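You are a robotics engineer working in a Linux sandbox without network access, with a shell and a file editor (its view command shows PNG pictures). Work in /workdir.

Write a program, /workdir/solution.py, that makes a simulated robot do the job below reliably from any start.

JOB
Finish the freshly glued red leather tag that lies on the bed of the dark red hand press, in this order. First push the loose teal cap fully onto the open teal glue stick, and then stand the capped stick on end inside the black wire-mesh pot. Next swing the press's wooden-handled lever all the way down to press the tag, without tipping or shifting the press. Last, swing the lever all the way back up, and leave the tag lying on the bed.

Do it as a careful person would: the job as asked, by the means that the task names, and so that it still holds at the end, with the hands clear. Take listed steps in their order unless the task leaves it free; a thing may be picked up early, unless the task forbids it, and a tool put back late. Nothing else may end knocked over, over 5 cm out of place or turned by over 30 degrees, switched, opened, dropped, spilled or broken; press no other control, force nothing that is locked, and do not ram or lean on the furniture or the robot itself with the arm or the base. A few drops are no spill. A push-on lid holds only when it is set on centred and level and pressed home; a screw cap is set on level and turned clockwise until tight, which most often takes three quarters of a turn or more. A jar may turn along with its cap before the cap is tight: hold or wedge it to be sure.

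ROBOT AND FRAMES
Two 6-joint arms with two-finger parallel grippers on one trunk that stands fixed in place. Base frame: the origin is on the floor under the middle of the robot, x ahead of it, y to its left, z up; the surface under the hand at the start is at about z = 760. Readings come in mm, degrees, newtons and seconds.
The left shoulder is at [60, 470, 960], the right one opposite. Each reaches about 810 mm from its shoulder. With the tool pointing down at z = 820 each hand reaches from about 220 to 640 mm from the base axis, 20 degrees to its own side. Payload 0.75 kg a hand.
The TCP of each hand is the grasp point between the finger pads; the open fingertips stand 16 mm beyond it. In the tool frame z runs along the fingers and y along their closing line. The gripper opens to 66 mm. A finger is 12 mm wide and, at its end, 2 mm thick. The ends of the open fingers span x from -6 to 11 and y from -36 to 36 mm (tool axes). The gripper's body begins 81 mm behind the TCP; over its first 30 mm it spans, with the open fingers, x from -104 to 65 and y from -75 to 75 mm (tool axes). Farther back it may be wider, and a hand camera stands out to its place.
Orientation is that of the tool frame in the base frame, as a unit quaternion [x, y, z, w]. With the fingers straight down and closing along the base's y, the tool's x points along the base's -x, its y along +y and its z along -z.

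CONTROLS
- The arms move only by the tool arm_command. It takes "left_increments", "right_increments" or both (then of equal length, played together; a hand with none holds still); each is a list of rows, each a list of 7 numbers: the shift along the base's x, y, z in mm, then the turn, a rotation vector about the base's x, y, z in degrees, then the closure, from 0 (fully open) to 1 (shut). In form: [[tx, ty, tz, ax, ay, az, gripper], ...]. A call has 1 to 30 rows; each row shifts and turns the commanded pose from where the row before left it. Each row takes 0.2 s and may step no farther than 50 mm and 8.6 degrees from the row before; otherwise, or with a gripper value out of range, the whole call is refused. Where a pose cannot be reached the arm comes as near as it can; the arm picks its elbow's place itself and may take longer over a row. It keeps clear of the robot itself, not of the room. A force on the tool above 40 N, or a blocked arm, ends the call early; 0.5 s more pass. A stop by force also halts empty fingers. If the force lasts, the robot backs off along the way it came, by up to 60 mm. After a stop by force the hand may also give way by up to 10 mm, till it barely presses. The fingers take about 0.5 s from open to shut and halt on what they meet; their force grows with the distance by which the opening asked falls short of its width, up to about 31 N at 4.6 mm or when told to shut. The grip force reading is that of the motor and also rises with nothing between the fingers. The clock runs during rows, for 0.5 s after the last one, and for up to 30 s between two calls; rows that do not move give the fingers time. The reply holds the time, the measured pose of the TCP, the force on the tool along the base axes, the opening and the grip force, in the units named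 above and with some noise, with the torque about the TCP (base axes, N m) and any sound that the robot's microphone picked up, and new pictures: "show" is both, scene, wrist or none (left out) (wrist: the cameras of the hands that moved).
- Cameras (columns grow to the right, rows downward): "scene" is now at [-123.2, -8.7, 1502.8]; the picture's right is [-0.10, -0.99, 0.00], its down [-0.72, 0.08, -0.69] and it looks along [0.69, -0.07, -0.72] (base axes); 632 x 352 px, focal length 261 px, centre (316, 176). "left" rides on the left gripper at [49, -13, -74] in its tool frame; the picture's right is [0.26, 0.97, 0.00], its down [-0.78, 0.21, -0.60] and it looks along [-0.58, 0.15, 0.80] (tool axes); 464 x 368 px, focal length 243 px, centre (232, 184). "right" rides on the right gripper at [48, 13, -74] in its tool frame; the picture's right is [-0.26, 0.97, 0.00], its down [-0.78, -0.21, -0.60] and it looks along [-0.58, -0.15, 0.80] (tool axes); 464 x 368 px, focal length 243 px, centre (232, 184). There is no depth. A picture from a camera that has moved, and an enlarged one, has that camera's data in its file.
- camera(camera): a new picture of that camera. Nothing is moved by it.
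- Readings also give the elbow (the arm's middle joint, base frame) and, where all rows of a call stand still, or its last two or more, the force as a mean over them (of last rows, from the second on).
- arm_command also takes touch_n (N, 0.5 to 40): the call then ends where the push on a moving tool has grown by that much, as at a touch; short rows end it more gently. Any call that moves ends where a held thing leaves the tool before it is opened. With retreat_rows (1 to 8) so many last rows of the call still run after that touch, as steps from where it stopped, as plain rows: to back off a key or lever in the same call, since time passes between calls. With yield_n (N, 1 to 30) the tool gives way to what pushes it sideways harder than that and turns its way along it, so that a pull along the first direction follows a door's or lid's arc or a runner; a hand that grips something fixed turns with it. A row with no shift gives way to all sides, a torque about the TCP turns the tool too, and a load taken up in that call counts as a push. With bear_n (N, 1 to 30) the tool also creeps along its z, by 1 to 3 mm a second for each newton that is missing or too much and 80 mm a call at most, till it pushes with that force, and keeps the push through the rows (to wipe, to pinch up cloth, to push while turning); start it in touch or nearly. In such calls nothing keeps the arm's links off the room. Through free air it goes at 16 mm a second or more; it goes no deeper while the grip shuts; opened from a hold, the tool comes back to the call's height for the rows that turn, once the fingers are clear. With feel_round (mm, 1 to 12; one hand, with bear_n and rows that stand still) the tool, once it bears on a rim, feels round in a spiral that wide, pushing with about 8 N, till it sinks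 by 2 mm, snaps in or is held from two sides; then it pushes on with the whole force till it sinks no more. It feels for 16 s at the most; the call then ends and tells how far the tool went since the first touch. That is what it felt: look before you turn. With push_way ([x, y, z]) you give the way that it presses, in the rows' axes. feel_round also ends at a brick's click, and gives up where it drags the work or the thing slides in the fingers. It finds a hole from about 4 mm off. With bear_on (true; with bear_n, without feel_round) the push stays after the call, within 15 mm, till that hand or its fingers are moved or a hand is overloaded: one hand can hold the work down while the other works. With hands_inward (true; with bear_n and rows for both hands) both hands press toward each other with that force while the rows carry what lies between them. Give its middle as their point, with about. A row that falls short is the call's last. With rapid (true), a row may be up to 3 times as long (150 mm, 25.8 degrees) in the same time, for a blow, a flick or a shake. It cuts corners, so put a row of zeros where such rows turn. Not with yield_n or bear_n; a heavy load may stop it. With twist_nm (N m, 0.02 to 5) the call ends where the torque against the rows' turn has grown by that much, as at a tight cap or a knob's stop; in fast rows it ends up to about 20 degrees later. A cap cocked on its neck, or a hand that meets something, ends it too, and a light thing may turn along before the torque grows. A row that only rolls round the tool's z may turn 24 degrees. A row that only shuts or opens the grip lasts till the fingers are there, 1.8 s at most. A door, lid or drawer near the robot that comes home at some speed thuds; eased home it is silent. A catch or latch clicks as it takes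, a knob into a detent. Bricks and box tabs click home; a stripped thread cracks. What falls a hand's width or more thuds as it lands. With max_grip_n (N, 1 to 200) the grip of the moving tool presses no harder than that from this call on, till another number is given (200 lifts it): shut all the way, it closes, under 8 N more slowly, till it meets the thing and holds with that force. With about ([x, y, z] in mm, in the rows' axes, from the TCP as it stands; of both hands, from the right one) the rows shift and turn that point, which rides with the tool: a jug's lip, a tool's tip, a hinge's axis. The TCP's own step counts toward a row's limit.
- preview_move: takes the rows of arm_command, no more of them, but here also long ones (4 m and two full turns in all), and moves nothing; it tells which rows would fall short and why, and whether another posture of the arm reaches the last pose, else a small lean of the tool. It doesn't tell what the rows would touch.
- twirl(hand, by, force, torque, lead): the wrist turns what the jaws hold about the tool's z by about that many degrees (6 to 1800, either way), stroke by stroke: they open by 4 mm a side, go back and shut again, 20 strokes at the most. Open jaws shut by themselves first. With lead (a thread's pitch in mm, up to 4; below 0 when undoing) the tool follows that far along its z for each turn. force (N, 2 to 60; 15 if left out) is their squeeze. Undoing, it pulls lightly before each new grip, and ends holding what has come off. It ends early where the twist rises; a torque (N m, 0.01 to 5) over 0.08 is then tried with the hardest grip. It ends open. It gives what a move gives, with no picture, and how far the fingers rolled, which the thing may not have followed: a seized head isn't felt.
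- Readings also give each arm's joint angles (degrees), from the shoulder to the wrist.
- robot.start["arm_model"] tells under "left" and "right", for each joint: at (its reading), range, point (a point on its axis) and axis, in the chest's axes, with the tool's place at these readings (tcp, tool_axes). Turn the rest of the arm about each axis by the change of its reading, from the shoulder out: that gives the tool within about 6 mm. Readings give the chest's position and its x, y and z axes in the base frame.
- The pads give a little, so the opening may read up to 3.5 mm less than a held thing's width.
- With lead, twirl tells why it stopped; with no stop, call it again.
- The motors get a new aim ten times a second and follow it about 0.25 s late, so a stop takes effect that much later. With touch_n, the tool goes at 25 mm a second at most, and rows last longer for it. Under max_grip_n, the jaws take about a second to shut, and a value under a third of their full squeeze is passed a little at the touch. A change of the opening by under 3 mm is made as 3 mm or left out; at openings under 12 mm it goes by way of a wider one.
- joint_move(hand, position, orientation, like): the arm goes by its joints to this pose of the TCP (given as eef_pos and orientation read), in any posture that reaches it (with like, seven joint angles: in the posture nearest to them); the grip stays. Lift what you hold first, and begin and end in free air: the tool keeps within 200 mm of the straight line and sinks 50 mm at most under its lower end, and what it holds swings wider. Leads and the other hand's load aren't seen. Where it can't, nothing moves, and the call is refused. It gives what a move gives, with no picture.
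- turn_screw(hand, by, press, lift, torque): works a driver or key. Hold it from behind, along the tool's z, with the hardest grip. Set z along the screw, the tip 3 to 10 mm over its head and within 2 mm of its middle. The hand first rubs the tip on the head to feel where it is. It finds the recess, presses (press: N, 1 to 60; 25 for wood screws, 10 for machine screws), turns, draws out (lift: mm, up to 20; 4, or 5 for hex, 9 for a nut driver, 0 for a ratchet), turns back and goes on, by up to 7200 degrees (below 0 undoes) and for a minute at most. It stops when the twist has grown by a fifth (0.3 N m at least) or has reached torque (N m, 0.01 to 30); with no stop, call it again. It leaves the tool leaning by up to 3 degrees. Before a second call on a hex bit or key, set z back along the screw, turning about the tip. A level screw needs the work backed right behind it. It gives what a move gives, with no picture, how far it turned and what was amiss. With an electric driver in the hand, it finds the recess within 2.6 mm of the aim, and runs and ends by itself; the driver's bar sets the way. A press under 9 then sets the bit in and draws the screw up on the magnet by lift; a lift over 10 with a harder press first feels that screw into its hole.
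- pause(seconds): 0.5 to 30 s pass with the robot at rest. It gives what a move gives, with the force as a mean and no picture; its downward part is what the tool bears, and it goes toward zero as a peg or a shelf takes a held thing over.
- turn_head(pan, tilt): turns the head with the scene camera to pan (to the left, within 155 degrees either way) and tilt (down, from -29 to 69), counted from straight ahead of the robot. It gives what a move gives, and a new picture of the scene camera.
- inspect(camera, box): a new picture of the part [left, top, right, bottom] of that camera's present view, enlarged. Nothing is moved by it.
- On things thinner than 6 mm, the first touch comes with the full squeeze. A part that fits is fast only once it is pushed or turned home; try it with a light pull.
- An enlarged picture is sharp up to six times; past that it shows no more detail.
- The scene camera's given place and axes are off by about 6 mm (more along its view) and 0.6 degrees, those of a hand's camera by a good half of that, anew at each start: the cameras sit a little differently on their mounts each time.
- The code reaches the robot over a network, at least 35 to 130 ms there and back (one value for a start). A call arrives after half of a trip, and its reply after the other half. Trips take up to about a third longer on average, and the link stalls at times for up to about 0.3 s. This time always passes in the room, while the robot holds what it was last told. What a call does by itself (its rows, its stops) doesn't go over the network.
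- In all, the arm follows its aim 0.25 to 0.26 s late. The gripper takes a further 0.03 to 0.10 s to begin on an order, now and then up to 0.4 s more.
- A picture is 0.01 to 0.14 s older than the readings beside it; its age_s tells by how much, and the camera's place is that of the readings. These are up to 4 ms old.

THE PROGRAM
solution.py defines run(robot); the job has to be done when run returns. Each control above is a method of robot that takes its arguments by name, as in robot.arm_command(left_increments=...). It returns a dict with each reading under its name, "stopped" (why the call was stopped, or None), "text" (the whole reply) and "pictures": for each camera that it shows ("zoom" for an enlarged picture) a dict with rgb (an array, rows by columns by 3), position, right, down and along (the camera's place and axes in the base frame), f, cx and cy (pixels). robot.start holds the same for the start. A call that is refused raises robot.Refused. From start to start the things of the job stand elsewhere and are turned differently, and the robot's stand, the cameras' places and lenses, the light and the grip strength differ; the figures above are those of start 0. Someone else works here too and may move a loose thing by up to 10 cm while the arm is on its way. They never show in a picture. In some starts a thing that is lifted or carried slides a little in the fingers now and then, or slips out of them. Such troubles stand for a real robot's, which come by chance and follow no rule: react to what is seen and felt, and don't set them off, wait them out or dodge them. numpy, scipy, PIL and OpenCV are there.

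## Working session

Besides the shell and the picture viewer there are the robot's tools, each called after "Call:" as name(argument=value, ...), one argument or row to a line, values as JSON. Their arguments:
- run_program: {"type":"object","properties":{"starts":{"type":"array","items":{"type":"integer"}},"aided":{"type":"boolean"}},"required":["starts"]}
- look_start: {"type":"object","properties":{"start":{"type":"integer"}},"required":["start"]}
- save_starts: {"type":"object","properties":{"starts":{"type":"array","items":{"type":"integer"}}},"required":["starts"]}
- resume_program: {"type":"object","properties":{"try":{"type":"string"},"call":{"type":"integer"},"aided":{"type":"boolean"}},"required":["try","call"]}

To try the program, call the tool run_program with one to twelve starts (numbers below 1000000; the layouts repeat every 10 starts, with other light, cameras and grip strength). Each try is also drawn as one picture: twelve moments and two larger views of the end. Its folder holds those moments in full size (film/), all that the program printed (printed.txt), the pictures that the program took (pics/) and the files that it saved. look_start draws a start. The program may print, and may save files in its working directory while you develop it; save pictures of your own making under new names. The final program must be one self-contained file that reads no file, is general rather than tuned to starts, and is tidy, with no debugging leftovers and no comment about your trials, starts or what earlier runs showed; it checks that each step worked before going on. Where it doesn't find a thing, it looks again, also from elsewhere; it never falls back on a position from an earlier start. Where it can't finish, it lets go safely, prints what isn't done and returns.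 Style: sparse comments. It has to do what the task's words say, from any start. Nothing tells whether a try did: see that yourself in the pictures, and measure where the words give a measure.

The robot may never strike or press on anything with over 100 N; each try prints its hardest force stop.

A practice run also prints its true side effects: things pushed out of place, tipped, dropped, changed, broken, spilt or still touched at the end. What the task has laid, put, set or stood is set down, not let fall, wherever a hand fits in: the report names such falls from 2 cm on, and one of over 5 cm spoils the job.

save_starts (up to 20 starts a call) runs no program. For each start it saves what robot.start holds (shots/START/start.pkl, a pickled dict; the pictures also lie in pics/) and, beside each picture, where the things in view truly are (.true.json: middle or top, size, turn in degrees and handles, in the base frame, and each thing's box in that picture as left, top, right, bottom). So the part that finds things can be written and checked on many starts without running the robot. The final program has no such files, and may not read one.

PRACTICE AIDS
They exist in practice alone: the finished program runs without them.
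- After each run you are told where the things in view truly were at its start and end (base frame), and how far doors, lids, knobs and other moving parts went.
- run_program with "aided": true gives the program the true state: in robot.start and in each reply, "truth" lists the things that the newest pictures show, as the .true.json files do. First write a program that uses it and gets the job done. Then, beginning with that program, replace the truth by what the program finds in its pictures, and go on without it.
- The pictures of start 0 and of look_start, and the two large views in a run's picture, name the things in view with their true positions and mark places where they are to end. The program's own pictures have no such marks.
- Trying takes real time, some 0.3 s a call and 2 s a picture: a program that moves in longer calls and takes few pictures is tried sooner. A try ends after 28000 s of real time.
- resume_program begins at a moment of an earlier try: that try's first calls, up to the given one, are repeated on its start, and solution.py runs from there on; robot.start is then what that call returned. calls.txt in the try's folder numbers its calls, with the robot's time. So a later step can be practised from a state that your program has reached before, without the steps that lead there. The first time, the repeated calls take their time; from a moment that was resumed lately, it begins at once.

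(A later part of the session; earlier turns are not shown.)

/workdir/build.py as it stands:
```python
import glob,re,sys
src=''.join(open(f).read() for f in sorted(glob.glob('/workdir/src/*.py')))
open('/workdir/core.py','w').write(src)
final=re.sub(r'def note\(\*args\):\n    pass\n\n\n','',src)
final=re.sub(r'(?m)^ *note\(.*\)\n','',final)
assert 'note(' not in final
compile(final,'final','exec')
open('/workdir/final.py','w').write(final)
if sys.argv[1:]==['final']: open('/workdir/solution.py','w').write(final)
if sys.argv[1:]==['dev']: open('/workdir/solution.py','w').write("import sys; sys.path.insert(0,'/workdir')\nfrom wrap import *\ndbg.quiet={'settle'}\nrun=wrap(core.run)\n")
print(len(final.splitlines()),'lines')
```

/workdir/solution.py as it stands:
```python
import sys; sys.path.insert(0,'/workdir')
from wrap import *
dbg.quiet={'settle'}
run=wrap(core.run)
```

```bash
cd /workdir && cat src/c_arm.py src/d_plan.py
```

```text
# ---------------------------------------------------------------- arms

def finger_outline(view, place):
    pixels, normals = [], []
    for corners in (FINGER, FINGER * [1, -1, 1]):
        u = view.project((corners - place[:3] - view.at) @ turn(place[3:] / 100) + view.at)
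        for i, share in enumerate((np.linspace(0.05, 0.95, 14), np.linspace(0.2, 0.8, 5), np.linspace(0.05, 0.95, 14))):
            normal = unit(u[i + 1] - u[i])[::-1] * [1, -1]
            pixels.append(u[i] + share[:, None] * (u[i + 1] - u[i]))
            normals.append(np.tile(normal * np.sign(normal @ (u[i] - u.mean(0))), (len(share), 1)))
    pixels = np.vstack(pixels)
    return pixels, np.vstack(normals), np.array(['dark'] * len(pixels))


class Arm:
    def __init__(self, robot, side):
        self.robot, self.side = robot, side
        self.sign = 1 if side == 'left' else -1
        model = robot.start['arm_model'][side]
        chest = np.array(robot.start['chest position'])
        self.rest = np.radians(np.array(model['at'])[JOINTS])
        self.points = np.array(model['point'])[JOINTS] + chest
        self.axes = unit(np.array(model['axis'])[JOINTS])
        self.rest_p = np.array(model['tcp']) + chest
        self.rest_r = Rotation.from_matrix(np.array(model['tool_axes']).T).as_matrix()
        self.limits = np.radians(np.array(model['range'])[JOINTS])
        self.shoulder = self.points[1]
        self.closure = 0.0
        self.sounds = []
        self.holding = self.held = None
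        self.twist = np.eye(3)
        self.camera_shift, self.camera_turn = np.zeros(3), np.eye(3)
        self.read(robot.start)
        self.rebase()
        self.lens = robot.start['pictures'][side]
        view = View(self.lens)
        self.mount_p, self.mount_r = self.r.T @ (view.at - self.p), self.r.T @ view.axes

    def read(self, reply):
        self.reply = reply
        if reply.get('heard'):
            self.sounds += reply['heard'].replace(',', ' ').split()
        self.p = np.array(reply[self.side + '_eef_pos'])
        self.r = Rotation.from_quat(reply[self.side + '_orientation']).as_matrix() @ self.twist
        self.q = np.radians(np.array(reply[self.side + '_joint angles'])[JOINTS])
        self.gap = reply[self.side + '_finger_gap']
        self.force = np.array(reply.get(self.side + '_mean force', reply[self.side + '_wrist_force']))
        return reply

    def rebase(self):
        self.aim_p, self.aim_r, self.bias = self.p.copy(), self.r.copy(), np.zeros(6)

    def anchor(self):
        """Command the pose that the tool is at."""
        position, orientation, like = (self.reply[self.side + key] for key in ('_eef_pos', '_orientation', '_joint angles'))
        self.rebase()
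        self.read(self.robot.joint_move(hand=self.side, position=position, orientation=orientation, like=like))

    def forward(self, q):
        r, t, points, axes = np.eye(3), np.zeros(3), [], []
        for point, axis, step in zip(self.points, self.axes, turn(self.axes * (q - self.rest)[:, None])):
            points.append(r @ point + t)
            axes.append(r @ axis)
            t = t + r @ (point - step @ point)
            r = r @ step
        p = r @ self.rest_p + t
        return p, r @ self.rest_r @ self.twist, np.vstack([np.cross(axes, p - np.array(points)).T, np.array(axes).T])

    def inverse(self, p, r, near=None):
        q = np.array(self.q if near is None else near)
        weight = np.array([1, 1, 1, 200, 200, 200])
        for _ in range(30):
            p1, r1, jacobian = self.forward(q)
            jacobian = jacobian * weight[:, None]
            error = np.r_[p - p1, turn_of(r @ r1.T)] * weight
            step = np.linalg.solve(jacobian.T @ jacobian + 25 * np.eye(6), jacobian.T @ error)
            q += step * min(1.0, 0.3 / max(np.abs(step).max(), 1e-9))
            if np.abs(step).max() < 1e-6:
                break
        return q

    def bearing(self, point):
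        return heading_of(point - self.shoulder)

    def wrist(self, p, r):
        return p - 200 * r @ self.twist[2]

    def stretch(self, p, r):
        return norm(self.wrist(p, r) - self.shoulder)

    def tip(self):
        return self.p + self.r @ TIP

    def play(self, poses, rest=0, may_stop=False, **options):
        """Command the poses, one a row, and learn where the joints rest against their command."""
        before = self.inverse(self.p, self.r)
        rows, p, r = [], self.aim_p, self.aim_r
        trail, aim = before + self.bias, before
        for p1, r1 in poses:
            p1 = p1 - max(self.stretch(p1, r1) - REACH - 6, 0) * unit(self.wrist(p1, r1) - self.shoulder)
            rows.append([float(v) for v in (*(p1 - p), *np.degrees(turn_of(r1 @ r.T)), self.closure)])
            p, r = p1, r1
            aim = self.inverse(p, r, aim)
            trail = np.clip(trail, aim - DEAD_BAND, aim + DEAD_BAND)
        rows += [[0.0] * 6 + [self.closure]] * rest
        for i in range(0, len(rows), 30):
            self.read(self.robot.arm_command(**{self.side + '_increments': rows[i:i + 30]}, **options))
            if self.reply['stopped']:
                note('stopped', self.reply['stopped'])
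                self.rebase()
                if may_stop:
                    return False
                raise Trouble(f'the {self.side} arm was stopped')
        self.aim_p, self.aim_r = p, r
        if poses and (norm(p - self.p) > 42 or norm(turn_of(r @ self.r.T)) > 0.2):
            self.anchor()
            raise Trouble(f'the {self.side} arm fell short')
        if poses:
            self.bias = trail - self.inverse(self.p, self.r)
        return True

    def line(self, p, r, step, start=None):
        p0, r0 = start or (self.aim_p, self.aim_r)
        twist = turn_of(r @ r0.T)
        n = int(max(norm(p - p0) / step, np.degrees(norm(twist)) / 6)) + 1
        return [(p0 + (p - p0) * k / n, turn(twist * k / n) @ r0) for k in range(1, n + 1)]

    def move(self, p, r=None, step=25, **options):
        return self.play(self.line(np.array(p, float), self.aim_r if r is None else r, step), **options)

    def steer(self, p, r, step=8, **options):
        """Move so that the joints, which trail by their friction, come to rest at this pose."""
        now = self.inverse(self.p, self.r)
        return self.shift_joints(now, self.inverse(p, r) - now, step, **options)

    def shift_joints(self, now, need, step=8, **options):
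        lead = self.bias + np.sign(need) * np.minimum(DEAD_BAND, 0.6 * DEAD_BAND + 0.5 * np.abs(need))
        n = int(norm(self.forward(now + need)[0] - self.p) / step) + 1
        poses = [(self.aim_p, self.aim_r)]
        for k in range(0 if n > 1 else 1, n + 1):
            poses += self.line(*self.forward(now + lead + need * k / n)[:2], 25, poses[-1])
        return self.play(poses[1:], **options)

    def trace(self, poses, start, bias, **options):
        """Lead the joints by their friction along the poses, so that the tool passes through them."""
        q, rows = self.inverse(*start), [(self.aim_p, self.aim_r)]
        for pose in poses:
            last, q = q, self.inverse(*pose, q)
            lead = bias + DEAD_BAND * np.clip(10 * (q - last) / norm(q - last), -1, 1)
            rows += self.line(*self.forward(q + lead)[:2], 25, rows[-1])
        return self.play(rows[1:], **options)

    def settle(self, p, r, within=1.0, tries=8, point=TIP, step=8):
        """Bring a point of the tool to its place at this pose, by the arm's readings."""
        goal = p + r @ point
        for attempt in range(tries):
            miss = goal - self.p - self.r @ point
            now = self.inverse(self.p, self.r)
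            jacobian = self.forward(now)[2]
            at_point = jacobian[:3] + np.cross(jacobian[3:].T, self.r @ point).T
            need = self.inverse(p, r) - now
            if np.degrees(norm(turn_of(r @ self.r.T))) < 0.8 or attempt >= 3:
                if norm(miss) < within:
                    return True
                need[3:] = 0
                need[:3] = np.linalg.solve(at_point[:, :3], miss)
            need[np.abs(need) * np.maximum(np.linalg.norm(at_point, axis=0), 100) < 0.35 * within] = 0
            self.shift_joints(now, need, step)
            note('settle', np.degrees(need), np.degrees(self.inverse(self.p, self.r) - now), np.degrees(self.bias), goal - self.p - self.r @ point)
        return norm(goal - self.p - self.r @ point) < within

    def lower(self, depth):
        """Go down in short steps till the tool stays behind, then stop pushing; tells whether it did."""
        start, r, bias = self.p, self.r, self.bias
        need = self.inverse(start - depth * UP, r) - self.inverse(start, r)
        lead = bias + DEAD_BAND * np.clip(need / np.radians(0.4), -1, 1)
        gone = [0, 0, 0]
        for asked in np.arange(3, depth + 9, 3):
            self.move(*self.forward(self.inverse(start - asked * UP, r) + lead)[:2])
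            gone.append(start[2] - self.p[2])
            note('advance', float(asked), gone[-1], self.force[2])
            if asked - gone[-1] > 6 and gone[-1] - gone[-3] < 2:
                self.bias = bias
                self.shift_joints(self.inverse(self.p, self.r), np.zeros(6))
                return True
        return False

    def push_in(self, force):
        """Feel round for a seat below, push down onto it, and take the load off again."""
        if self.play([], rest=3, may_stop=True, bear_n=force, feel_round=2.5, push_way=[0, 0, -1]):
            self.anchor()

    def grip(self, gap, **options):
        self.closure = float(np.clip(1 - gap / OPENING, 0, 1))
        self.play([], rest=2, **options)

    def place(self, view, p, r):
        """Give a picture the hand camera's place at this pose of the tool, and leave the fingers out of it."""
        view.at, view.axes = p + r @ (self.mount_p + self.camera_shift), r @ self.camera_turn @ self.mount_r
        for hull in FINGER_HULLS:
            for k in (1, -1):
                view.hide(p + ((hull + [0, self.gap / 2 + 0.5, 0]) * [1, k, 1]) @ r.T)
        return view

    def foresee(self, p, r):
        return self.place(View(self.lens), p, r)

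    def view_of(self, picture):
        view = View(picture)
        r = Rotation.from_matrix(view.axes @ self.mount_r.T).as_matrix()
        self.p, self.r = view.at - r @ self.mount_p, r @ self.twist
        return self.place(view, self.p, self.r)

    def look(self):
        return self.view_of(self.robot.camera(camera=self.side)['pictures'][self.side])

    def zoom(self, points, margin):
        """An enlarged picture of the place of these points, with a margin in mm."""
        box = frame(self.foresee(self.p, self.r), points, margin)
        return self.view_of(self.robot.inspect(camera=self.side, box=box)['pictures']['zoom'])

    def in_hand(self, body):
        return Body(self.r.T @ (body.base - self.p), self.r.T @ body.axis, body.score)

    def in_room(self, body):
        return Body(self.r @ body.base + self.p, self.r @ body.axis, body.score)

    def correct(self, rotation):
        """The tool is truly turned by this much from where it is read."""
        change = self.r.T @ rotation @ self.r
        self.twist, self.r, self.aim_r = (Rotation.from_matrix(r @ change).as_matrix() for r in (self.twist, self.r, self.aim_r))
        note('twist', np.degrees(turn_of(self.twist)))

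    def level_by(self, body):
        """Correct the tool's attitude by a thing seen standing; gives that thing's corrected pose."""
        if not body.upright():
            return body
        relative = self.in_hand(body)
        self.correct(swing(body.axis, UP))
        return self.in_room(relative)

    def past_load(self, view):
        if self.holding:
            view.hide(self.in_room(self.held).hull(RADIUS + 1.5, self.holding.height))
        return view

    def calibrate(self):
        """Find where the hand's camera sits from the outline of the open fingers."""
        self.camera_shift, self.camera_turn = np.zeros(3), np.eye(3)
        view = self.look()
        view.hidden[:] = 0
        view.at, view.axes = MOUNT * [1, -self.sign, 1], self.r.T @ view.axes
        span = np.arange(-10.5, 10.6, 1.5)
        shifts = np.stack(np.meshgrid(span, span, span), -1).reshape(-1, 3)
        pixels, normals, _ = finger_outline(view, np.zeros(6))
        slopes = [finger_outline(view, np.eye(6)[i])[0] - pixels for i in range(3)]
        trial = pixels + np.tensordot(shifts, slopes, 1)
        contrast = view.sample('dark', trial - 3 * normals) - view.sample('dark', trial + 3 * normals)
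        best = shifts[np.clip(contrast, -15, 30).mean(1).argmax()]
        x, hit = fit_outline(view, lambda x: finger_outline(view, x), np.r_[best, 0, 0, 0], (6, 4, 2),
                             lambda x: x[3:] * 0.6)
        note('mount', x, hit.mean())
        if hit.mean() < 0.7:
            return False
        self.camera_shift, self.camera_turn = view.at + x[:3] - self.mount_p, turn(x[3:] / 100)
        return True


def frame(view, points, margin):
    """A box of the picture's shape round the points."""
    points = np.atleast_2d(points)
    pixels = view.project(points)
    half = (pixels.max(0) - pixels.min(0)) / 2 + margin * view.scale(points.mean(0))
    half = view.size / 2 * np.clip((half / (view.size / 2)).max(), 1 / 6, 1)
    middle = np.clip((pixels.max(0) + pixels.min(0)) / 2, half, view.size - half)
    return [int(round(v)) for v in (*(middle - half), *(middle + half))]


# ---------------------------------------------------------------- ways for the arms

def cylinder_distance(points, body, radius, height):
    along = (points - body.base) @ body.axis
    out = np.linalg.norm(points - body.base - along[:, None] * body.axis, axis=1) - radius
    over = np.abs(along - height / 2) - height / 2
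    return np.hypot(np.maximum(out, 0), np.maximum(over, 0)) + np.minimum(np.maximum(out, over), 0)


def press_cylinders(press):
    pivot = press.point(PIVOT)
    return [(Body(pivot, press.on_lever(198, 30) - pivot), 17, 202),
            (Body(press.point([0, -26, 45]), press.axes[:, 1]), 22, 52),
            *((Body(press.point([-90, y, 12]), press.axes[:, 0]), 21, 114) for y in (-27, 27)),
            *((Body(press.point([-190, y, 0]), press.axes[:, 0]), 17, 100) for y in (-31, 0, 31))]


def elbow_of(arm, wrist):
    way = unit(wrist - arm.shoulder)
    half = min(norm(wrist - arm.shoulder) / 2, 302)
    return arm.shoulder + half * way + np.sqrt(303 ** 2 - half ** 2) * unit(UP - way[2] * way)


def clearance(arm, p, r, gap, obstacles):
    """The least distance from hand, forearm and load to the obstacles, which are cylinders."""
    spheres = [(x, k * (gap / 2 + y), z, size) for k in (1, -1)
               for x, y, z, size in ((3.6, 2, 11, 6), (1, 6, -8, 12), (0, 10, -33, 19), (0, 12, -60, 25))]
    spheres += [(0, y, -92, 24) for y in (-55, -27, 0, 27, 55)]
    spheres += [(-80, 0, -110, 32), (-40, 0, -110, 22), (55, -13 * arm.sign, -85, 15), (0, 0, -135, 35), (0, 0, -175, 38)]
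    if arm.holding:
        spheres += [(*arm.held.point(height), 13) for height in np.arange(9, arm.holding.height, 16)]
    spheres = np.array(spheres, float)
    wrist = arm.wrist(p, r)
    forearm = np.linspace(wrist, elbow_of(arm, wrist), 8)
    points = np.vstack([p + spheres[:, :3] @ r.T, forearm])
    sizes = np.r_[spheres[:, 3], 42, 48, [30] * 6]
    return min(((cylinder_distance(points, *obstacle) - sizes).min() for obstacle in obstacles), default=100.0)


def pose_cost(arm, p, r, gap, obstacles):
    """Penalties for a stretched arm, a straight wrist and a near obstacle."""
    wrist = arm.wrist(p, r)
    forearm = unit(wrist - elbow_of(arm, wrist))
    pitch = np.degrees(np.arcsin(forearm[2]) - np.arctan2(r[2, 2], r[:, 2] @ level(arm.bearing(wrist))))
    stretch = arm.stretch(p, r)
    return (0.3 * max(stretch - 565, 0) + 5 * max(stretch - REACH, 0) + 3 * max(16 - angle(forearm, r[:, 2]), 0)
            + max(-pitch, 0) + 3 * max(25 - clearance(arm, p, r, gap, obstacles), 0))


def best_heading(arm, tilt, tips, gap, obstacles):
    options = []
    for aside in (0, 10, -10, 20, -20, 30, -30, 45, -45, 60, -60):
        heading = arm.bearing(tips[0]) + aside
        r = attitude(heading, tilt)
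        options.append((0.2 * abs(aside) + max(pose_cost(arm, tip - r @ TIP, r, gap, obstacles) for tip in tips), heading))
    return min(options)


def choose_hold(arms, places, obstacles):
    """The arm, and the tilt of its hand, that best serve all the places, and a heading for each."""
    options = []
    for arm in arms:
        for tilt in (4, 12, 18, 24, 30, 35, 40, 46):
            found = [best_heading(arm, tilt, tips, gap, obstacles) for tips, gap in places]
            options.append((abs(tilt - 12) + sum(cost for cost, _ in found), arm, tilt, [heading for _, heading in found]))
    return min(options, key=lambda option: option[0])


def route(arm, p, r, obstacles):
    """Poses from the commanded one to this one, over or round the obstacles."""
    start = (arm.aim_p, arm.aim_r)
    gap = max(arm.gap, OPENING * (1 - arm.closure))

    def within_reach(p, r):
        return p - max(arm.stretch(p, r) - REACH, 0) * level(arm.bearing(p)) * 1.1, r

    def room(pose):
        return clearance(arm, *pose, gap, obstacles)

    enough = min(30, room(start) - 1, room((p, r)) - 1)
    options = []
    for back in (0, 80, 160):
        for rise in (None, 0, 30, 60, 100, 150, 200):
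            vias = [] if rise is None else [
                within_reach(np.r_[a[0] - back * (a[0] > 220 + back), a[1], max(p[2], start[0][2]) + rise], b) for a, b in (start, (p, r))]
            poses = [start]
            for via in vias + [(p, r)]:
                poses += arm.line(*via, 22, poses[-1])
            options.append((min(map(room, poses)), poses[1:]))
            if options[-1][0] >= enough:
                note('route', back, rise, float(options[-1][0]))
                return poses[1:]
    least, poses = max(options, key=lambda option: option[0])
    note('route tight', float(least))
    if least < min(enough, 8):
        raise Trouble('no clear way for the arm')
    return poses
```

```bash
cd /workdir && cat src/e_job.py
```

```text
# ---------------------------------------------------------------- the job

HEAD_LOOKS = [(0, 50, (260, 700), (-300, 300)), (-20, 48, (200, 800), (-520, 60)), (20, 48, (200, 800), (-60, 520))]
HAND_LOOKS = [(330, 130, -10), (420, 30, -45), (400, 300, 0)]
SPOTS = [np.array([x, y, TABLE]) for x in range(290, 450, 30) for y in range(-240, 241, 40)]


class Job:
    def __init__(self, robot):
        self.robot = robot
        self.arms = [Arm(robot, 'left'), Arm(robot, 'right')]
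        self.cap = self.stick = self.pot = self.press = self.shape = None
        self.seated = self.pressed = False

    # ------------------------------------------------------------ getting about

    def obstacles(self, *without):
        things = [(self.cap, RADIUS, CAP_HEIGHT), (self.stick, RADIUS, CAPPED.height), (self.pot, POT_RADIUS, POT_HEIGHT)]
        things = [thing for thing in things if thing[0] is not None and thing[0] not in without]
        return things + (press_cylinders(self.press) if self.press else [])

    def go(self, arm, p, r, without=()):
        arm.play(route(arm, p, r, self.obstacles(*without)), rest=1)

    def park(self, arm):
        p = np.array([260.0, 330.0 * arm.sign, 1100.0])
        arm.closure = 0.0
        if norm(arm.aim_p - p) > 1:
            self.go(arm, p, attitude(-20 * arm.sign, 0))

    def prepare(self):
        for arm in self.arms:
            if not arm.calibrate():
                self.park(arm)
                arm.calibrate()

    # ------------------------------------------------------------ finding things

    def outlooks(self):
        """Pictures of the table, each with a way to enlarge a place: from the head, then from the hands."""
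        for pan, tilt, (near, far), sides in HEAD_LOOKS:
            wide = View(self.robot.turn_head(pan=pan, tilt=tilt)['pictures']['scene'])

            def enlarge(points, margin):
                return View(self.robot.inspect(camera='scene', box=frame(wide, points, margin))['pictures']['zoom'])

            yield enlarge(np.array([[x, y, z] for x, z in ((near, TABLE), (far, TABLE + 140)) for y in sides]), 0), enlarge
        for arm in self.arms[::-1]:
            for x, y, heading in HAND_LOOKS:
                self.go(arm, np.array([x, y * arm.sign, TABLE + 290]), attitude(heading * arm.sign, 0))
                yield arm.look(), arm.zoom
            self.park(arm)

    def survey(self):
        for arm in self.arms:
            self.park(arm)
        press, pot, things = None, None, []
        for view, enlarge in self.outlooks():
            press = press or find_press(view, self.press)
            pot = pot or find_pot(view)
            things += teal_things(view, enlarge)
            if pot and self.seated and not likeliest(things, CAPPED)[0]:
                things += stick_in(enlarge(pot.point(45), 70), pot)
            self.press, self.pot = press or self.press, pot or self.pot
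            self.shape, self.stick = likeliest(things, OPEN, CAPPED)
            self.cap = None if self.shape is CAPPED else likeliest(things, CAP)[1]
            note('survey', self.shape and self.shape.name, *[b and b.base for b in (self.cap, self.stick, pot)], press and press.origin)
            if self.shape is OPEN:
                self.seated = False
            if press and pot and (self.shape is CAPPED or self.stick and self.cap):
                return
        raise Trouble('not all things of the job are in sight')

    def track(self, arm, shape, guess, span=10):
        view = arm.zoom([guess.base, guess.point(shape.height)], 14 + span / 2)
        body = fit_freely(view if shape is arm.holding else arm.past_load(view), shape.parts, guess, span)
        note('track', shape.name, body.base, np.degrees(body.axis[:2]), np.array(body.shares))
        return body

    def sight(self, arm, shape, guess):
        """Find a teal thing with the hand's camera, also if it has been moved."""
        view = arm.past_load(arm.look())
        found = []
        for blob in teal_blobs(view, view.scale(guess.point(shape.middle))):
            body, misfit = fit_blob(view, shape, blob, guess)
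            shift = body.base - guess.base
            note('blob', shift, misfit)
            if norm(shift) < 135 and abs(shift[2]) < 35 and misfit < 2:
                found.append((misfit + abs(shift[2]) / 20, body, 10))
        for _, body, span in sorted(found, key=lambda f: f[0])[:2] + [(0, guess, 24)]:
            body = self.track(arm, shape, body, span)
            if body.score > 0.62 and angle(body.axis, guess.axis) < 12:
                return arm.level_by(body)
        raise Trouble(f'the {shape.name} is not where it was seen')

    def follow(self, arm, shape, guess):
        body = self.track(arm, shape, guess)
        if body.score > 0.55 and norm(body.base - guess.base) < 12 and angle(body.axis, guess.axis) < 8:
            return arm.level_by(body)
        return self.sight(arm, shape, guess)

    def follow_pot(self, arm, guess, span):
        def sure(pot):
            sides, rim, foot = pot.shares
            return rim > 0.75 or pot.score > 0.75 and min(sides, foot) > 0.6

        view = arm.past_load(arm.look())
        pot = fit_body(view, POT, guess, span, 3.0, 0.03 if span > 10 else 0.3)
        if not sure(pot) and span > 10:
            moved = find_pot(view)
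            pot = fit_body(view, POT, Body(moved.base, guess.axis), 16, 3.0, 0.03) if moved else pot
        note('follow pot', pot.base, np.degrees(pot.axis[:2]), np.array(pot.shares))
        if not sure(pot):
            raise Trouble('the pot is not where it was seen')
        return pot

    def follow_press(self, arm, guess, span):
        """Find the press with the hand's camera, and correct the tool's attitude by it."""
        press = fit_press(arm.look(), guess, span)
        rotation = guess.axes @ press.axes.T
        if press.score < 0.4 or norm(turn_of(rotation)) > np.radians(9):
            raise Trouble('the press is not where it was seen')
        arm.correct(rotation)
        press.origin, press.axes = arm.p + rotation @ (press.origin - arm.p), guess.axes
        return press

    # ------------------------------------------------------------ taking and setting down

    def grasp(self, arm, shape, body, heading, tilt):
        """Shut the fingers across a thing that stands or lies."""
        def hold():
            if body.upright():
                return body.point(shape.grip), attitude(arm.bearing(body.base) + aside, tilt)
            return body.point(max(shape.grip, 11)) - 3 * UP, attitude(heading_of(body.axis), tilt)

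        aside = heading - arm.bearing(body.base)
        arm.closure = 0.25 if body.upright() else 0.4
        tip, r = hold()
        self.go(arm, tip - r @ (TIP + [0, 0, 110 if shape is CAP else 70]), r, [self.cap if shape is CAP else self.stick])
        expected, body = body, self.sight(arm, shape, body)
        for back in (50, 20, 0, 0, 0, 0):
            if norm((body.base - expected.base)[:2]) > 40:
                raise Trouble(f'the {shape.name} has been moved')
            tip, r = hold()
            arm.settle(tip - r @ (TIP + [0, 0, back]), r, 1.0 + back / 15, 4)
            body = self.follow(arm, shape, body)
            miss = arm.r.T @ (hold()[0] - arm.tip())
            note('grasp', back, miss)
            if back == 0 and np.all(np.abs(miss) < [2, 2.5, 2.5]):
                break
        else:
            raise Trouble(f'the fingers did not get round the {shape.name}')
        held = arm.in_hand(body)
        arm.grip(0)
        note('gap', arm.gap)
        if not 16.5 < arm.gap < 22:
            arm.grip(45)
            raise Trouble(f'the {shape.name} is not between the fingers')
        arm.holding, arm.held = shape, held

    def lift(self, arm):
        if arm.holding is CAP:
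            self.cap = None
        else:
            self.stick = None
        arm.steer(arm.p + 35 * UP, arm.r)
        self.feel(arm)

    def feel(self, arm):
        """Look anew how the thing lies in the fingers."""
        shape, guess = arm.holding, arm.in_room(arm.held)
        for span in (6, 14):
            body = self.track(arm, shape, guess, span)
            if arm.gap > 12 and body.score > 0.4:
                arm.held = arm.in_hand(body)
                return
        if shape is CAPPED and arm.gap > 12:
            cap = self.track(arm, CAP, Body(guess.point(SEAT), guess.axis), 6)
            if cap.score > 0.5 and body.shares[0] < 0.3:
                arm.holding, arm.held, self.seated = CAP, arm.in_hand(cap), False
                raise Trouble('the cap has come off')
        raise Trouble(f'the {shape.name} has slipped')

    def set_down(self, arm, depth, gap):
        """Lower the held thing by up to depth till it stands, let go and rise."""
        if not arm.lower(depth):
            raise Trouble(f'the {arm.holding.name} found nothing to stand on')
        self.let_go(arm, gap)

    def let_go(self, arm, gap):
        r, start = arm.r, arm.p
        arm.grip(gap)
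        arm.play([], rest=2)
        arm.holding = arm.held = None
        for rise in (6, 14, 30, 55):
            arm.settle(start + rise * UP, r, 3, 1)

    def put_aside(self, arm):
        """Set the held thing down on a clear spot, as nearly upright as the hand can turn it."""
        def pose(spot, height):
            r = attitude(arm.bearing(spot), tilt)
            lowest = (arm.held.hull(RADIUS, arm.holding.height) @ r[2]).min()
            return spot + height * UP - np.r_[r[:2] @ arm.held.base, lowest], r

        def cost(spot):
            room = min(cylinder_distance(spot[None] + 10 * UP, *obstacle)[0] for obstacle in obstacles)
            return pose_cost(arm, *pose(spot, 0), 45, obstacles) + max(90 - room, 0) + norm(spot - arm.p) / 30

        obstacles = self.obstacles()
        tilt = np.clip(np.degrees(np.arctan2(-arm.held.axis[0], -arm.held.axis[2])), -20, 50 if arm.holding is CAP else 72)
        spot = min(SPOTS, key=cost)
        note('aside', spot, float(tilt), cost(spot))
        self.go(arm, *pose(spot, 50))
        arm.settle(*pose(spot, 22), 3, 3)
        self.set_down(arm, 45, 45)

    def stand_up(self, shape, body):
        """Turn a thing that lies or stands on its head toward upright."""
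        middle = body.point(shape.height / 2)
        arm = min(self.arms, key=lambda arm: norm(middle - arm.shoulder))
        bearing = arm.bearing(middle)
        arm.closure = 0.0
        r = attitude(bearing, 10)
        self.go(arm, middle - r @ (TIP + [0, 0, 110]), r)
        _, body = likeliest(teal_things(arm.look(), arm.zoom), shape)
        if not body:
            raise Trouble(f'the {shape.name} is not where it was seen')
        if body.upright():
            return
        if shape is CAP:
            r = attitude(heading_of(body.axis * np.sign(body.axis @ level(bearing))), 15)
            self.go(arm, body.point(10) - r @ (TIP + [0, 0, 75]), r)
            body = self.sight(arm, CAP, body)
            body = right_way_round(arm.zoom(body.point(10), 25), body)
        aside = np.clip((heading_of(body.axis) - bearing + 180) % 360 - 180, -150, 150)
        self.go(arm, body.point(shape.grip) + 130 * UP, attitude(bearing + aside / 2, 0))
        self.grasp(arm, shape, body, bearing + aside, -20)
        self.lift(arm)
        self.go(arm, arm.p + 80 * UP, attitude(bearing + aside / 2, 0))
        self.go(arm, arm.p, attitude(bearing, 10))
        self.put_aside(arm)

    def recover(self):
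        """Set down what a hand still holds, and clear both hands."""
        for arm in self.arms:
            if arm.holding and arm.gap > 12:
                base = arm.in_room(arm.held).base
                if arm.holding is CAP and self.stick and norm(base - self.stick.point(64)) < 9:
                    self.let_go(arm, 45)
                else:
                    arm.steer(arm.p + max(TABLE + POT_HEIGHT + 20 - base[2], 0) * UP, arm.r)
                    self.put_aside(arm)
            arm.holding = arm.held = None
            if arm.p[2] < TABLE + 200:
                arm.steer(arm.p + 60 * UP, arm.r)

    # ------------------------------------------------------------ the cap

    def cap_stick(self):
        if not self.stick.upright():
            self.seated = self.shape is CAPPED
            return self.stand_up(self.shape, self.stick)
        if self.shape is CAPPED:
            _, arm, tilt, (heading,) = choose_hold(self.arms, [(self.over_stick(), 50)], self.obstacles(self.stick))
            self.grasp(arm, CAPPED, self.stick, heading, tilt)
            self.stick = arm.in_room(arm.held)
            arm.holding, arm.held = CAP, Body(arm.held.point(SEAT + 1), arm.held.axis)
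            return self.fit_cap(arm, arm.r)
        if not self.cap.upright():
            return self.stand_up(CAP, self.cap)
        places = [([self.cap.point(6), self.cap.point(70)], 50), (self.over_stick(), 20)]
        _, arm, tilt, headings = choose_hold(self.arms, places, self.obstacles(self.cap, self.stick))
        note('hold', arm.side, tilt, headings)
        self.grasp(arm, CAP, self.cap, headings[0], tilt)
        self.lift(arm)
        right_way_round(arm.zoom(arm.in_room(arm.held).point(10), 25), arm.in_room(arm.held))
        self.fit_cap(arm, self.reach_stick(arm, tilt))

    def over_stick(self):
        return [self.stick.point(66), self.stick.point(115)]

    def cap_pose(self, arm, r, height):
        """The pose, turned least from r, that holds the cap's rim at this height of the stick."""
        r = swing(r @ arm.held.axis, UP) @ r
        r = turn(r[:, 1] * np.radians(angle(-r[:, 2], UP) / 6)) @ r  # the wrist gives by this much under a push
        return self.stick.base + height * UP - r @ arm.held.base, r

    def reach_stick(self, arm, tilt):
        """Carry the cap to just over the glue; gives the hand's attitude."""
        for _ in range(3):
            expected = self.stick
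            cost, heading = best_heading(arm, tilt, self.over_stick(), 20, self.obstacles(expected))
            if cost > 80:
                raise Trouble('the stick is out of reach with this grip')
            r = attitude(heading, tilt)
            p, level_r = self.cap_pose(arm, r, 115)
            self.go(arm, p + 5 * level(heading) - 25 * arm.sign * r[:, 1], level_r)
            self.feel(arm)
            self.stick = self.sight(arm, OPEN, expected)
            if norm((self.stick.base - expected.base)[:2]) < 40:
                break
        arm.settle(*self.cap_pose(arm, r, 97), 3, 3, arm.held.base)
        self.feel(arm)
        self.stick = self.follow(arm, OPEN, self.stick)
        arm.settle(*self.cap_pose(arm, r, 82), 0.9, 3, arm.held.base)
        return r

    def fit_cap(self, arm, r):
        """Lower the cap round the glue and push till it snaps on."""
        forces = [12, 14, 17, 21, 26]
        for _ in range(36):
            height, off = self.cap_on(arm)
            if height > STICK_HEIGHT + 1:
                self.stick = arm.level_by(self.stick)
            if height < 72.3 and off < 2.5:
                if self.push_home(arm, forces.pop(0)):
                    return self.let_go(arm, 45)
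                if not forces:
                    break
                arm.settle(*self.cap_pose(arm, r, 68), 1.5, 2, arm.held.base)
            elif height < 81 and off < np.interp(height, (73, 75), (1.8, 1.2)):
                arm.settle(*self.cap_pose(arm, r, 69), 0.7, 1, arm.held.base)
            else:
                arm.settle(*self.cap_pose(arm, r, 78), 0.9, 3, arm.held.base)
        raise Trouble('the cap does not go on')

    def cap_on(self, arm):
        """How high on the stick the held cap's rim is, and how far off its axis."""
        view = arm.zoom([self.stick.base, self.stick.point(100)], 12)
        cap = fit_freely(view, CAP.parts, arm.in_room(arm.held), 3)
        if cap.score < 0.6:
            cap = max(cap, fit_freely(view, CAP.parts, arm.in_room(arm.held), 8), key=lambda body: body.score)
        if arm.gap < 12 or cap.score < 0.5:
            raise Trouble('the cap has slipped')
        arm.held = arm.in_hand(cap)
        stick = fit_freely(arm.past_load(view), BAND + KNOB, self.stick, 6)
        if stick.score < 0.75:
            stick = max(stick, fit_freely(view, BAND + KNOB, Body(cap.point(-62), cap.axis), 8), key=lambda body: body.score)
        height = (cap.base - stick.base) @ stick.axis
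        note('rel', height, (cap.base - stick.point(height))[:2], angle(cap.axis, stick.axis), stick.score, cap.score, np.degrees(stick.axis[:2]), arm.force[2])
        if stick.score < 0.5:
            raise Trouble('the stick is not under the cap')
        self.stick = stick
        return height, norm(cap.base - stick.point(height))

    def push_home(self, arm, force):
        heard = len(arm.sounds)
        arm.push_in(force)
        height, _ = self.cap_on(arm)
        clicks = [sound for sound in arm.sounds[heard:] if sound in ('snap', 'pop')]
        note('push', force, arm.sounds[heard:])
        self.seated = height < SEAT + 2.5 and (clicks[-1] == 'snap' if clicks else force > 25)
        return self.seated

    # ------------------------------------------------------------ the pot

    def viewpoint(self, arm, pot, p, r):
        """A pose near this one from which the hand's camera sees the pot past the fingers and their load."""
        def merit(spot):
            view = arm.foresee(spot, r)
            view.hide(spot + arm.held.hull(RADIUS + 2, CAPPED.height) @ r.T)
            around = [round_outline(view, POT, pot.base + 15 * level(a), UP)[0] for a in range(0, 360, 90)]
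            room = min(clearance(arm, spot, r, 20, self.obstacles()), 30, REACH + 30 - arm.stretch(spot, r))
            return view.visible(np.vstack(around)).mean() + room / 20 - norm(spot - p) / 1000

        ahead = unit(np.cross(r[:, 1], UP))
        return max((p - back * ahead + side * r[:, 1] for back in range(0, 200, 40) for side in (-110, -70, 70, 110)), key=merit), r

    def stand_in_pot(self):
        def tips(arm, pot):
            return [pot.point(height) + 15 * level(arm.bearing(pot.base)) for height in (76, 185)]

        def pose(height, short=0):
            heading = arm.bearing(pot.base) + aside
            r = attitude(heading, tilt)
            r = swing(r @ arm.held.axis, UP) @ r
            beyond = min(0.55 * tilt, 19) * np.interp(height, (35, 90), (1, 0.3))
            return pot.point(height) + (beyond - short) * level(heading) - r @ arm.held.base, r

        if not self.stick.upright():
            return self.stand_up(CAPPED, self.stick)
        places = [([self.stick.point(72), self.stick.point(130)], 50)]
        options = [choose_hold([arm], places + [(tips(arm, self.pot), 28)], self.obstacles(self.stick, self.pot)) for arm in self.arms]
        _, arm, tilt, headings = min(options, key=lambda option: option[0])
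        note('hold', arm.side, tilt, headings)
        self.grasp(arm, CAPPED, self.stick, headings[0], tilt)
        self.lift(arm)
        for _ in range(3):
            pot = Body(self.pot.base, UP)
            cost, heading = best_heading(arm, tilt, tips(arm, pot), 28, self.obstacles(self.pot))
            if cost > 80:
                raise Trouble('the pot is out of reach with this grip')
            aside = heading - arm.bearing(pot.base)
            self.go(arm, *self.viewpoint(arm, pot, *pose(POT_HEIGHT + 25)))
            self.feel(arm)
            self.pot = self.follow_pot(arm, pot, 25)
            if norm((self.pot.base - pot.base)[:2]) < 40:
                break
        pot = self.pot
        self.go(arm, *pose(POT_HEIGHT + 30, 0.8 * tilt))
        arm.settle(*pose(POT_HEIGHT + 18, 0.8 * tilt), 4, 2, arm.held.point(70))
        for height, span in ((POT_HEIGHT + 10, 14), (70, 8), (35, 6), (POT_FLOOR + 12, 4)):
            self.feel(arm)
            self.pot = pot = self.follow_pot(arm, pot, span)
            arm.settle(*pose(height), 2, 4, arm.held.point(70))
        self.set_down(arm, 25, 28)

    # ------------------------------------------------------------ the lever

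    def work_lever(self):
        """Push the handle down in the groove between the fingertips, and let its spring bring it up against them."""
        def pose(rise, off=0, back=0):
            r = press.axes @ turn([-np.radians(lean), 0, 0]) @ attitude(0, 12)
            aside = (trim + lean / 6) * press.axes[:, 1]
            return press.on_lever(PUSH[0], PUSH[1] + off, rise) + aside - r @ (GROOVE + [0, 0, back]), r

        def swing_to(end, step):
            nonlocal asked, trim
            rises = np.linspace(asked, end, int(abs(end - asked) / step) + 2)
            free = arm.trace(map(pose, rises[1:]), pose(asked), bias, rest=2, may_stop=True)
            x, y, z = press.axes.T @ (arm.p + arm.r @ GROOVE - press.point(PIVOT))
            reached = np.degrees(np.arctan2(z, -x) - np.arctan2(PUSH[1], PUSH[0]))
            asked, trim = end if free else reached, np.clip(trim - 0.6 * (y - lean / 6), -6, 6)
            bias[:] *= free
            note('lever', end, reached, y, arm.gap, arm.force)
            return reached

        press, trim, lean = self.press, 0.0, 0.0
        arm = min(self.arms, key=lambda arm: arm.stretch(*pose(LEVER_UP)))
        while arm.stretch(*pose(LEVER_UP + 3)) > 572 and abs(lean) < 18:
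            lean += 3 * arm.sign
        note('lean', lean, arm.stretch(*pose(LEVER_UP + 3)))
        self.go(arm, *pose(LEVER_UP, -50, 110))
        press = self.follow_press(arm, press, 25)
        arm.settle(*pose(LEVER_UP, -10, 60), 2, 3, GROOVE)
        press = self.follow_press(arm, press, 10)
        if press.handle < 0.4:
            raise Trouble('the handle is not where it was seen')
        arm.closure = 1 - GROOVE_GAP / OPENING
        arm.settle(*pose(LEVER_UP, 12, 50), 3, 2, GROOVE)
        arm.settle(*pose(LEVER_UP + 3), 1.5, 4, GROOVE)
        asked, bias = LEVER_UP + 3, arm.bias
        reached = [swing_to(end, 2) for end in (44, 32, 18, 7)]
        for end in range(1, -15, -3):
            reached.append(swing_to(end, 0.5))
            if reached[-1] - end > 5:
                break
        down = reached[-1] - end > 5 and abs(reached[-1]) < 7
        if reached[-1] < -7:
            arm.move(arm.aim_p - 80 * press.axes[:, 0])
            arm.move(arm.aim_p + 100 * UP)
        else:
            for end in (reached[-1], 7, 28, LEVER_UP + 6):
                swing_to(end, 1 if end < 10 else 2)
            self.pressed = down
            arm.move(arm.aim_p - 80 * arm.r[:, 2])
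        if not down:
            raise Trouble('the lever did not come to its lower stop')

    # ------------------------------------------------------------ the order of the steps

    def left_to_do(self):
        capped = self.shape is CAPPED and self.seated
        potted = capped and self.pot and self.stick.upright() and norm((self.stick.base - self.pot.base)[:2]) < POT_RADIUS
        swung = self.pressed and self.press.rise > LEVER_UP - 6 and self.press.handle > 0.5
        steps = [(self.cap_stick, 'the cap is not on the glue stick', capped),
                 (self.stand_in_pot, 'the glue stick does not stand in the pot', potted),
                 (self.work_lever, 'the lever has not been swung down and up', swung)]
        while steps and steps[0][2]:
            steps.pop(0)
        return steps


def run(robot):
    job = Job(robot)
    job.prepare()
    for _ in range(12):
        try:
            job.survey()
            if not job.left_to_do():
                break
            job.left_to_do()[0][0]()
        except (Trouble, robot.Refused) as trouble:
            print(f'Trying again: {trouble}.')
            try:
                job.recover()
            except (Trouble, robot.Refused):
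                pass
    faults = [text for _, text, _ in job.left_to_do()]
    if job.press and job.press.tag < 0.5:
        faults.append('the tag does not lie on the bed')
    print('Not done: ' + '; '.join(faults) + '.' if faults else 'Done: the capped stick stands in the pot and the tag is pressed.')
```

```bash
cd /workdir && cat wrap.py res.py ed.py s.sh n.sh lv.sh pic.py v/t3.py v/lever_test.py
```

```text
import sys; sys.path.insert(0,'/workdir')
import core, cv2, pickle, numpy as np, os, traceback
from dev import Log
np.set_printoptions(precision=2, suppress=True, linewidth=200)
class Dbg:
    def __init__(s): s.n=0; s.robot=None; s.quiet=set()
    def __call__(s,*a):
        if not isinstance(a[0],str): a=('',)+a
        if a[0]=='fit':
            v,u,hit=a[1:4]; im=v.rgb[:,:,::-1].copy()
            for q,h in zip(u,hit): cv2.circle(im,(int(q[0]*8-4),int(q[1]*8-4)),8,(0,255,0) if h else (0,0,255),-1,cv2.LINE_AA,3)
            os.makedirs('dbg',exist_ok=True); s.n+=1; cv2.imwrite('dbg/%03d_c%03d.png'%(s.n,len(s.robot.log)-1 if s.robot else 0),im); return
        if a[0] in s.quiet: return
        print('[%d]'%(len(s.robot.log)-1 if s.robot else 0),*[round(x,2) if isinstance(x,float) else x for x in a])
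dbg=Dbg(); core.note=dbg
def wrap(main):
    def run(robot):
        robot=Log(robot); dbg.robot=robot
        old=sys.stdout; sys.stdout=open('notes.txt','w',buffering=1)
        try: main(robot)
        finally:
            sys.stdout=old; robot.save()
    return run
from rep import *
def resume(robot,run,call):
    """Job with the calibration and commanded poses of an earlier run at this call"""
    log=pickle.load(open(f'/workdir/runs/{run}/log.pkl','rb'))
    class RB: start=log[0][2]
    j=Job(RB); j.robot=robot
    ms=[l for l in open(f'/workdir/runs/{run}/notes.txt') if ' mount ' in l]
    for A,m in zip(j.arms,ms):
        sh=np.array(re.search(r'mount \[(.*)\]',m).group(1).split(),float)
        A.camera_shift=MOUNT*[1,-A.sign,1]+sh[:3]-A.mount_p; A.camera_turn=turn(sh[3:]/100); A.robot=robot
        for n,kw,r in log[1:call+1]:
            if A.side+'_eef_pos' in r: A.read(r)
            for row in kw.get(A.side+'_increments',[]):
                A.aim_p=A.aim_p+row[:3]; A.aim_r=turn(np.radians(row[3:6]))@A.aim_r; A.closure=row[6]
            if A.side+'_increments' in kw and r['stopped']: A.rebase()
        A.bias=A.inverse(A.aim_p,A.aim_r)-A.inverse(A.p,A.r)
    return j
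def sub(f,a,b):
    s=open(f).read(); assert s.count(a)==1,(f,a,s.count(a)); open(f,'w').write(s.replace(a,b))
def cut(f,a,b,new):
    s=open(f).read(); i=s.index(a); j=s.index(b,i) if b else len(s); open(f,'w').write(s[:i]+new+s[j:])
A,B,C,D,E=['/workdir/src/'+n+'.py' for n in('a_base','b_see','c_arm','d_plan','e_job')]
#!/bin/bash
# s.sh RUN : short summary
for d in /workdir/runs/$1*; do echo "== $(basename $d): $(grep -E 'Trying|Done|Not done|\] push|\] hold|\] face|aside' $d/notes.txt | sed -E 's/\[[-0-9., ]+\]$//; s/Done: .*/DONE/' | cut -c1-90 | tr '\n' '|') rel x$(grep -c '\] rel' $d/notes.txt)"; done
#!/bin/bash
# n.sh RUN pattern
for d in /workdir/runs/$1*; do echo "== $(basename $d)"; grep -E "$2" $d/notes.txt | cut -c1-${3:-140}; done
#!/bin/bash
for d in /workdir/runs/$1*; do grep -E '\] (lever|lean)|Trying' $d/notes.txt | awk '{if($2=="lever") printf "%s>%s y%s | ", $3,$4,$5; else printf "\n%s ",$0}'; done; echo
import sys,pickle,cv2
from mont import mont
# pic.py cols scale run:call ...
ims=[];logs={}
for a in sys.argv[3:]:
    run,c=a.split(':'); 
    if run not in logs: logs[run]=pickle.load(open(f'/workdir/runs/{run}/log.pkl','rb'))
    c=int(c)
    while not logs[run][c][2].get('pictures'): c+=1
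    im=list(logs[run][c][2]['pictures'].values())[0]['rgb'][:,:,::-1].copy(); cv2.putText(im,f'{run}:{c}',(3,14),0,0.5,(0,255,255)); ims.append(im)
mont(ims,'/workdir/v/a.png',int(sys.argv[1]),float(sys.argv[2]))
import pickle,glob,numpy as np,sys
from scipy.spatial.transform import Rotation as R
for d in sorted(glob.glob('/workdir/runs/'+(sys.argv[1] if sys.argv[1:] else '')+'*')):
    try: log=pickle.load(open(d+'/log.pkl','rb'))
    except Exception: continue
    last={}; out=[]; inh={}
    for i,(n,kw,r) in enumerate(log):
        if not isinstance(r,dict) or 'right_eef_pos' not in r: continue
        for t in r.get('truth',[]):
            nm=t['name']
            if nm not in('glue cap','glue stick','tool pot','embossing press','red leather blank'): continue
            c=np.array(t['centre'])
            near=[s for s in('left','right') if np.linalg.norm(np.array(r[s+'_eef_pos'])-c)<90]
            if nm in last and np.linalg.norm(c-last[nm][0])>12 and not near and not last[nm][1] and c[2]<835 and last[nm][0][2]<835: out.append((i,nm,last[nm][0].astype(int).tolist(),c.astype(int).tolist()))
            last[nm]=(c,near)
        for s in('left','right'):
            g=r[s+'_finger_gap']; 
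            if 16<inh.get(s,0)<22 and g<10: out.append((i,s,'gap',inh[s],g))
            inh[s]=g
        h=r.get('heard')
        if h and ('thud' in h): out.append((i,h))
    print(d.split('/')[-1],len(log),out if out else '',end=' ; ')
import sys; sys.path.insert(0,'/workdir')
from wrap import *
from core import *
def main(robot):
    job=Job(robot); job.prepare(); job.survey()
    for k in range(3):
        try: job.work_lever()
        except Trouble as t: print('Trying again',t)
        job.survey()
dbg.quiet={'settle'}
run=wrap(main)
```

```bash
cd /workdir && python3 v/t3.py 032; echo; ./lv.sh 032; python3 build.py final
```

```text
032_start53 149 [(136, 'thud')] ; 032_start54 153 [(141, 'thud')] ; 032_start55 164 [(151, 'thud')] ; 032_start56 157 [(143, 'thud')] ; 032_start57 156 [(142, 'thud')] ; 032_start61 148 [(134, 'thud')] ; 

[118] lean 3.0 569.86 44>46.01 y0.78 | 32>34.93 y0.58 | 18>20.82 y0.3 | 7>10.49 y0.17 | 1>4.92 y0.46 | -2>1.54 y0.06 | -5>-0.09 y-0.14 | -8>-0.23 y0.03 | -0.23>0.43 y0.28 | 7>7.02 y0.9 | 28>27.65 y0.42 | 54.0>53.22 y-0.36 | 
[124] lean 15.0 567.13 44>44.75 y2.65 | 32>33.73 y2.77 | 18>19.42 y2.7 | 7>9.43 y3.31 | 1>4.74 y3.1 | -2>1.4 y3.31 | -5>-0.62 y3.01 | -8>-0.67 y3.1 | -0.67>1.99 y3.38 | 7>9.14 y2.87 | 28>30.62 y2.3 | 54.0>54.14 y0.95 | 
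[135] lean 9.0 568.19 44>45.25 y1.86 | 32>33.61 y1.27 | 18>19.66 y0.88 | 7>9.14 y0.51 | 1>3.45 y0.35 | -2>0.56 y0.29 | -5>-0.58 y0.13 | -8>-0.73 y0.26 | -0.73>-0.15 y1.67 | 7>7.35 y3.22 | 28>27.87 y4.12 | 54.0>53.28 y1.91 | 
[129] lean 0.0 544.93 44>45.04 y1.1 | 32>33.89 y0.57 | 18>20.01 y0.64 | 7>9.52 y0.83 | 1>3.06 y0.46 | -2>-0.22 y0.6 | -5>-0.29 y0.35 | -8>-0.29 y0.95 | -0.29>0.1 y1.06 | 7>7.17 y-0.37 | 28>27.86 y-3.82 | 54.0>53.66 y-2.9 | 
[126] lean 0.0 505.46 44>44.6 y0.77 | 32>33.15 y0.82 | 18>18.93 y0.76 | 7>8.75 y0.83 | 1>2.8 y0.56 | -2>-0.68 y0.61 | -5>-0.85 y0.5 | -8>-0.78 y0.69 | -0.78>-0.39 y0.42 | 7>6.71 y-0.68 | 28>27.86 y-2.48 | 54.0>53.32 y-3.35 | 
[116] lean 0.0 567.89 44>44.8 y0.72 | 32>32.93 y-0.36 | 18>18.56 y-0.96 | 7>8.35 y-0.47 | 1>2.5 y-0.6 | -2>0.09 y-1.54 | -5>-0.3 y-2.16 | -8>-0.49 y-2.06 | -0.49>0.91 y1.73 | 7>7.2 y2.13 | 28>27.9 y0.98 | 54.0>53.45 y-1.14 | 
1386 lines
```

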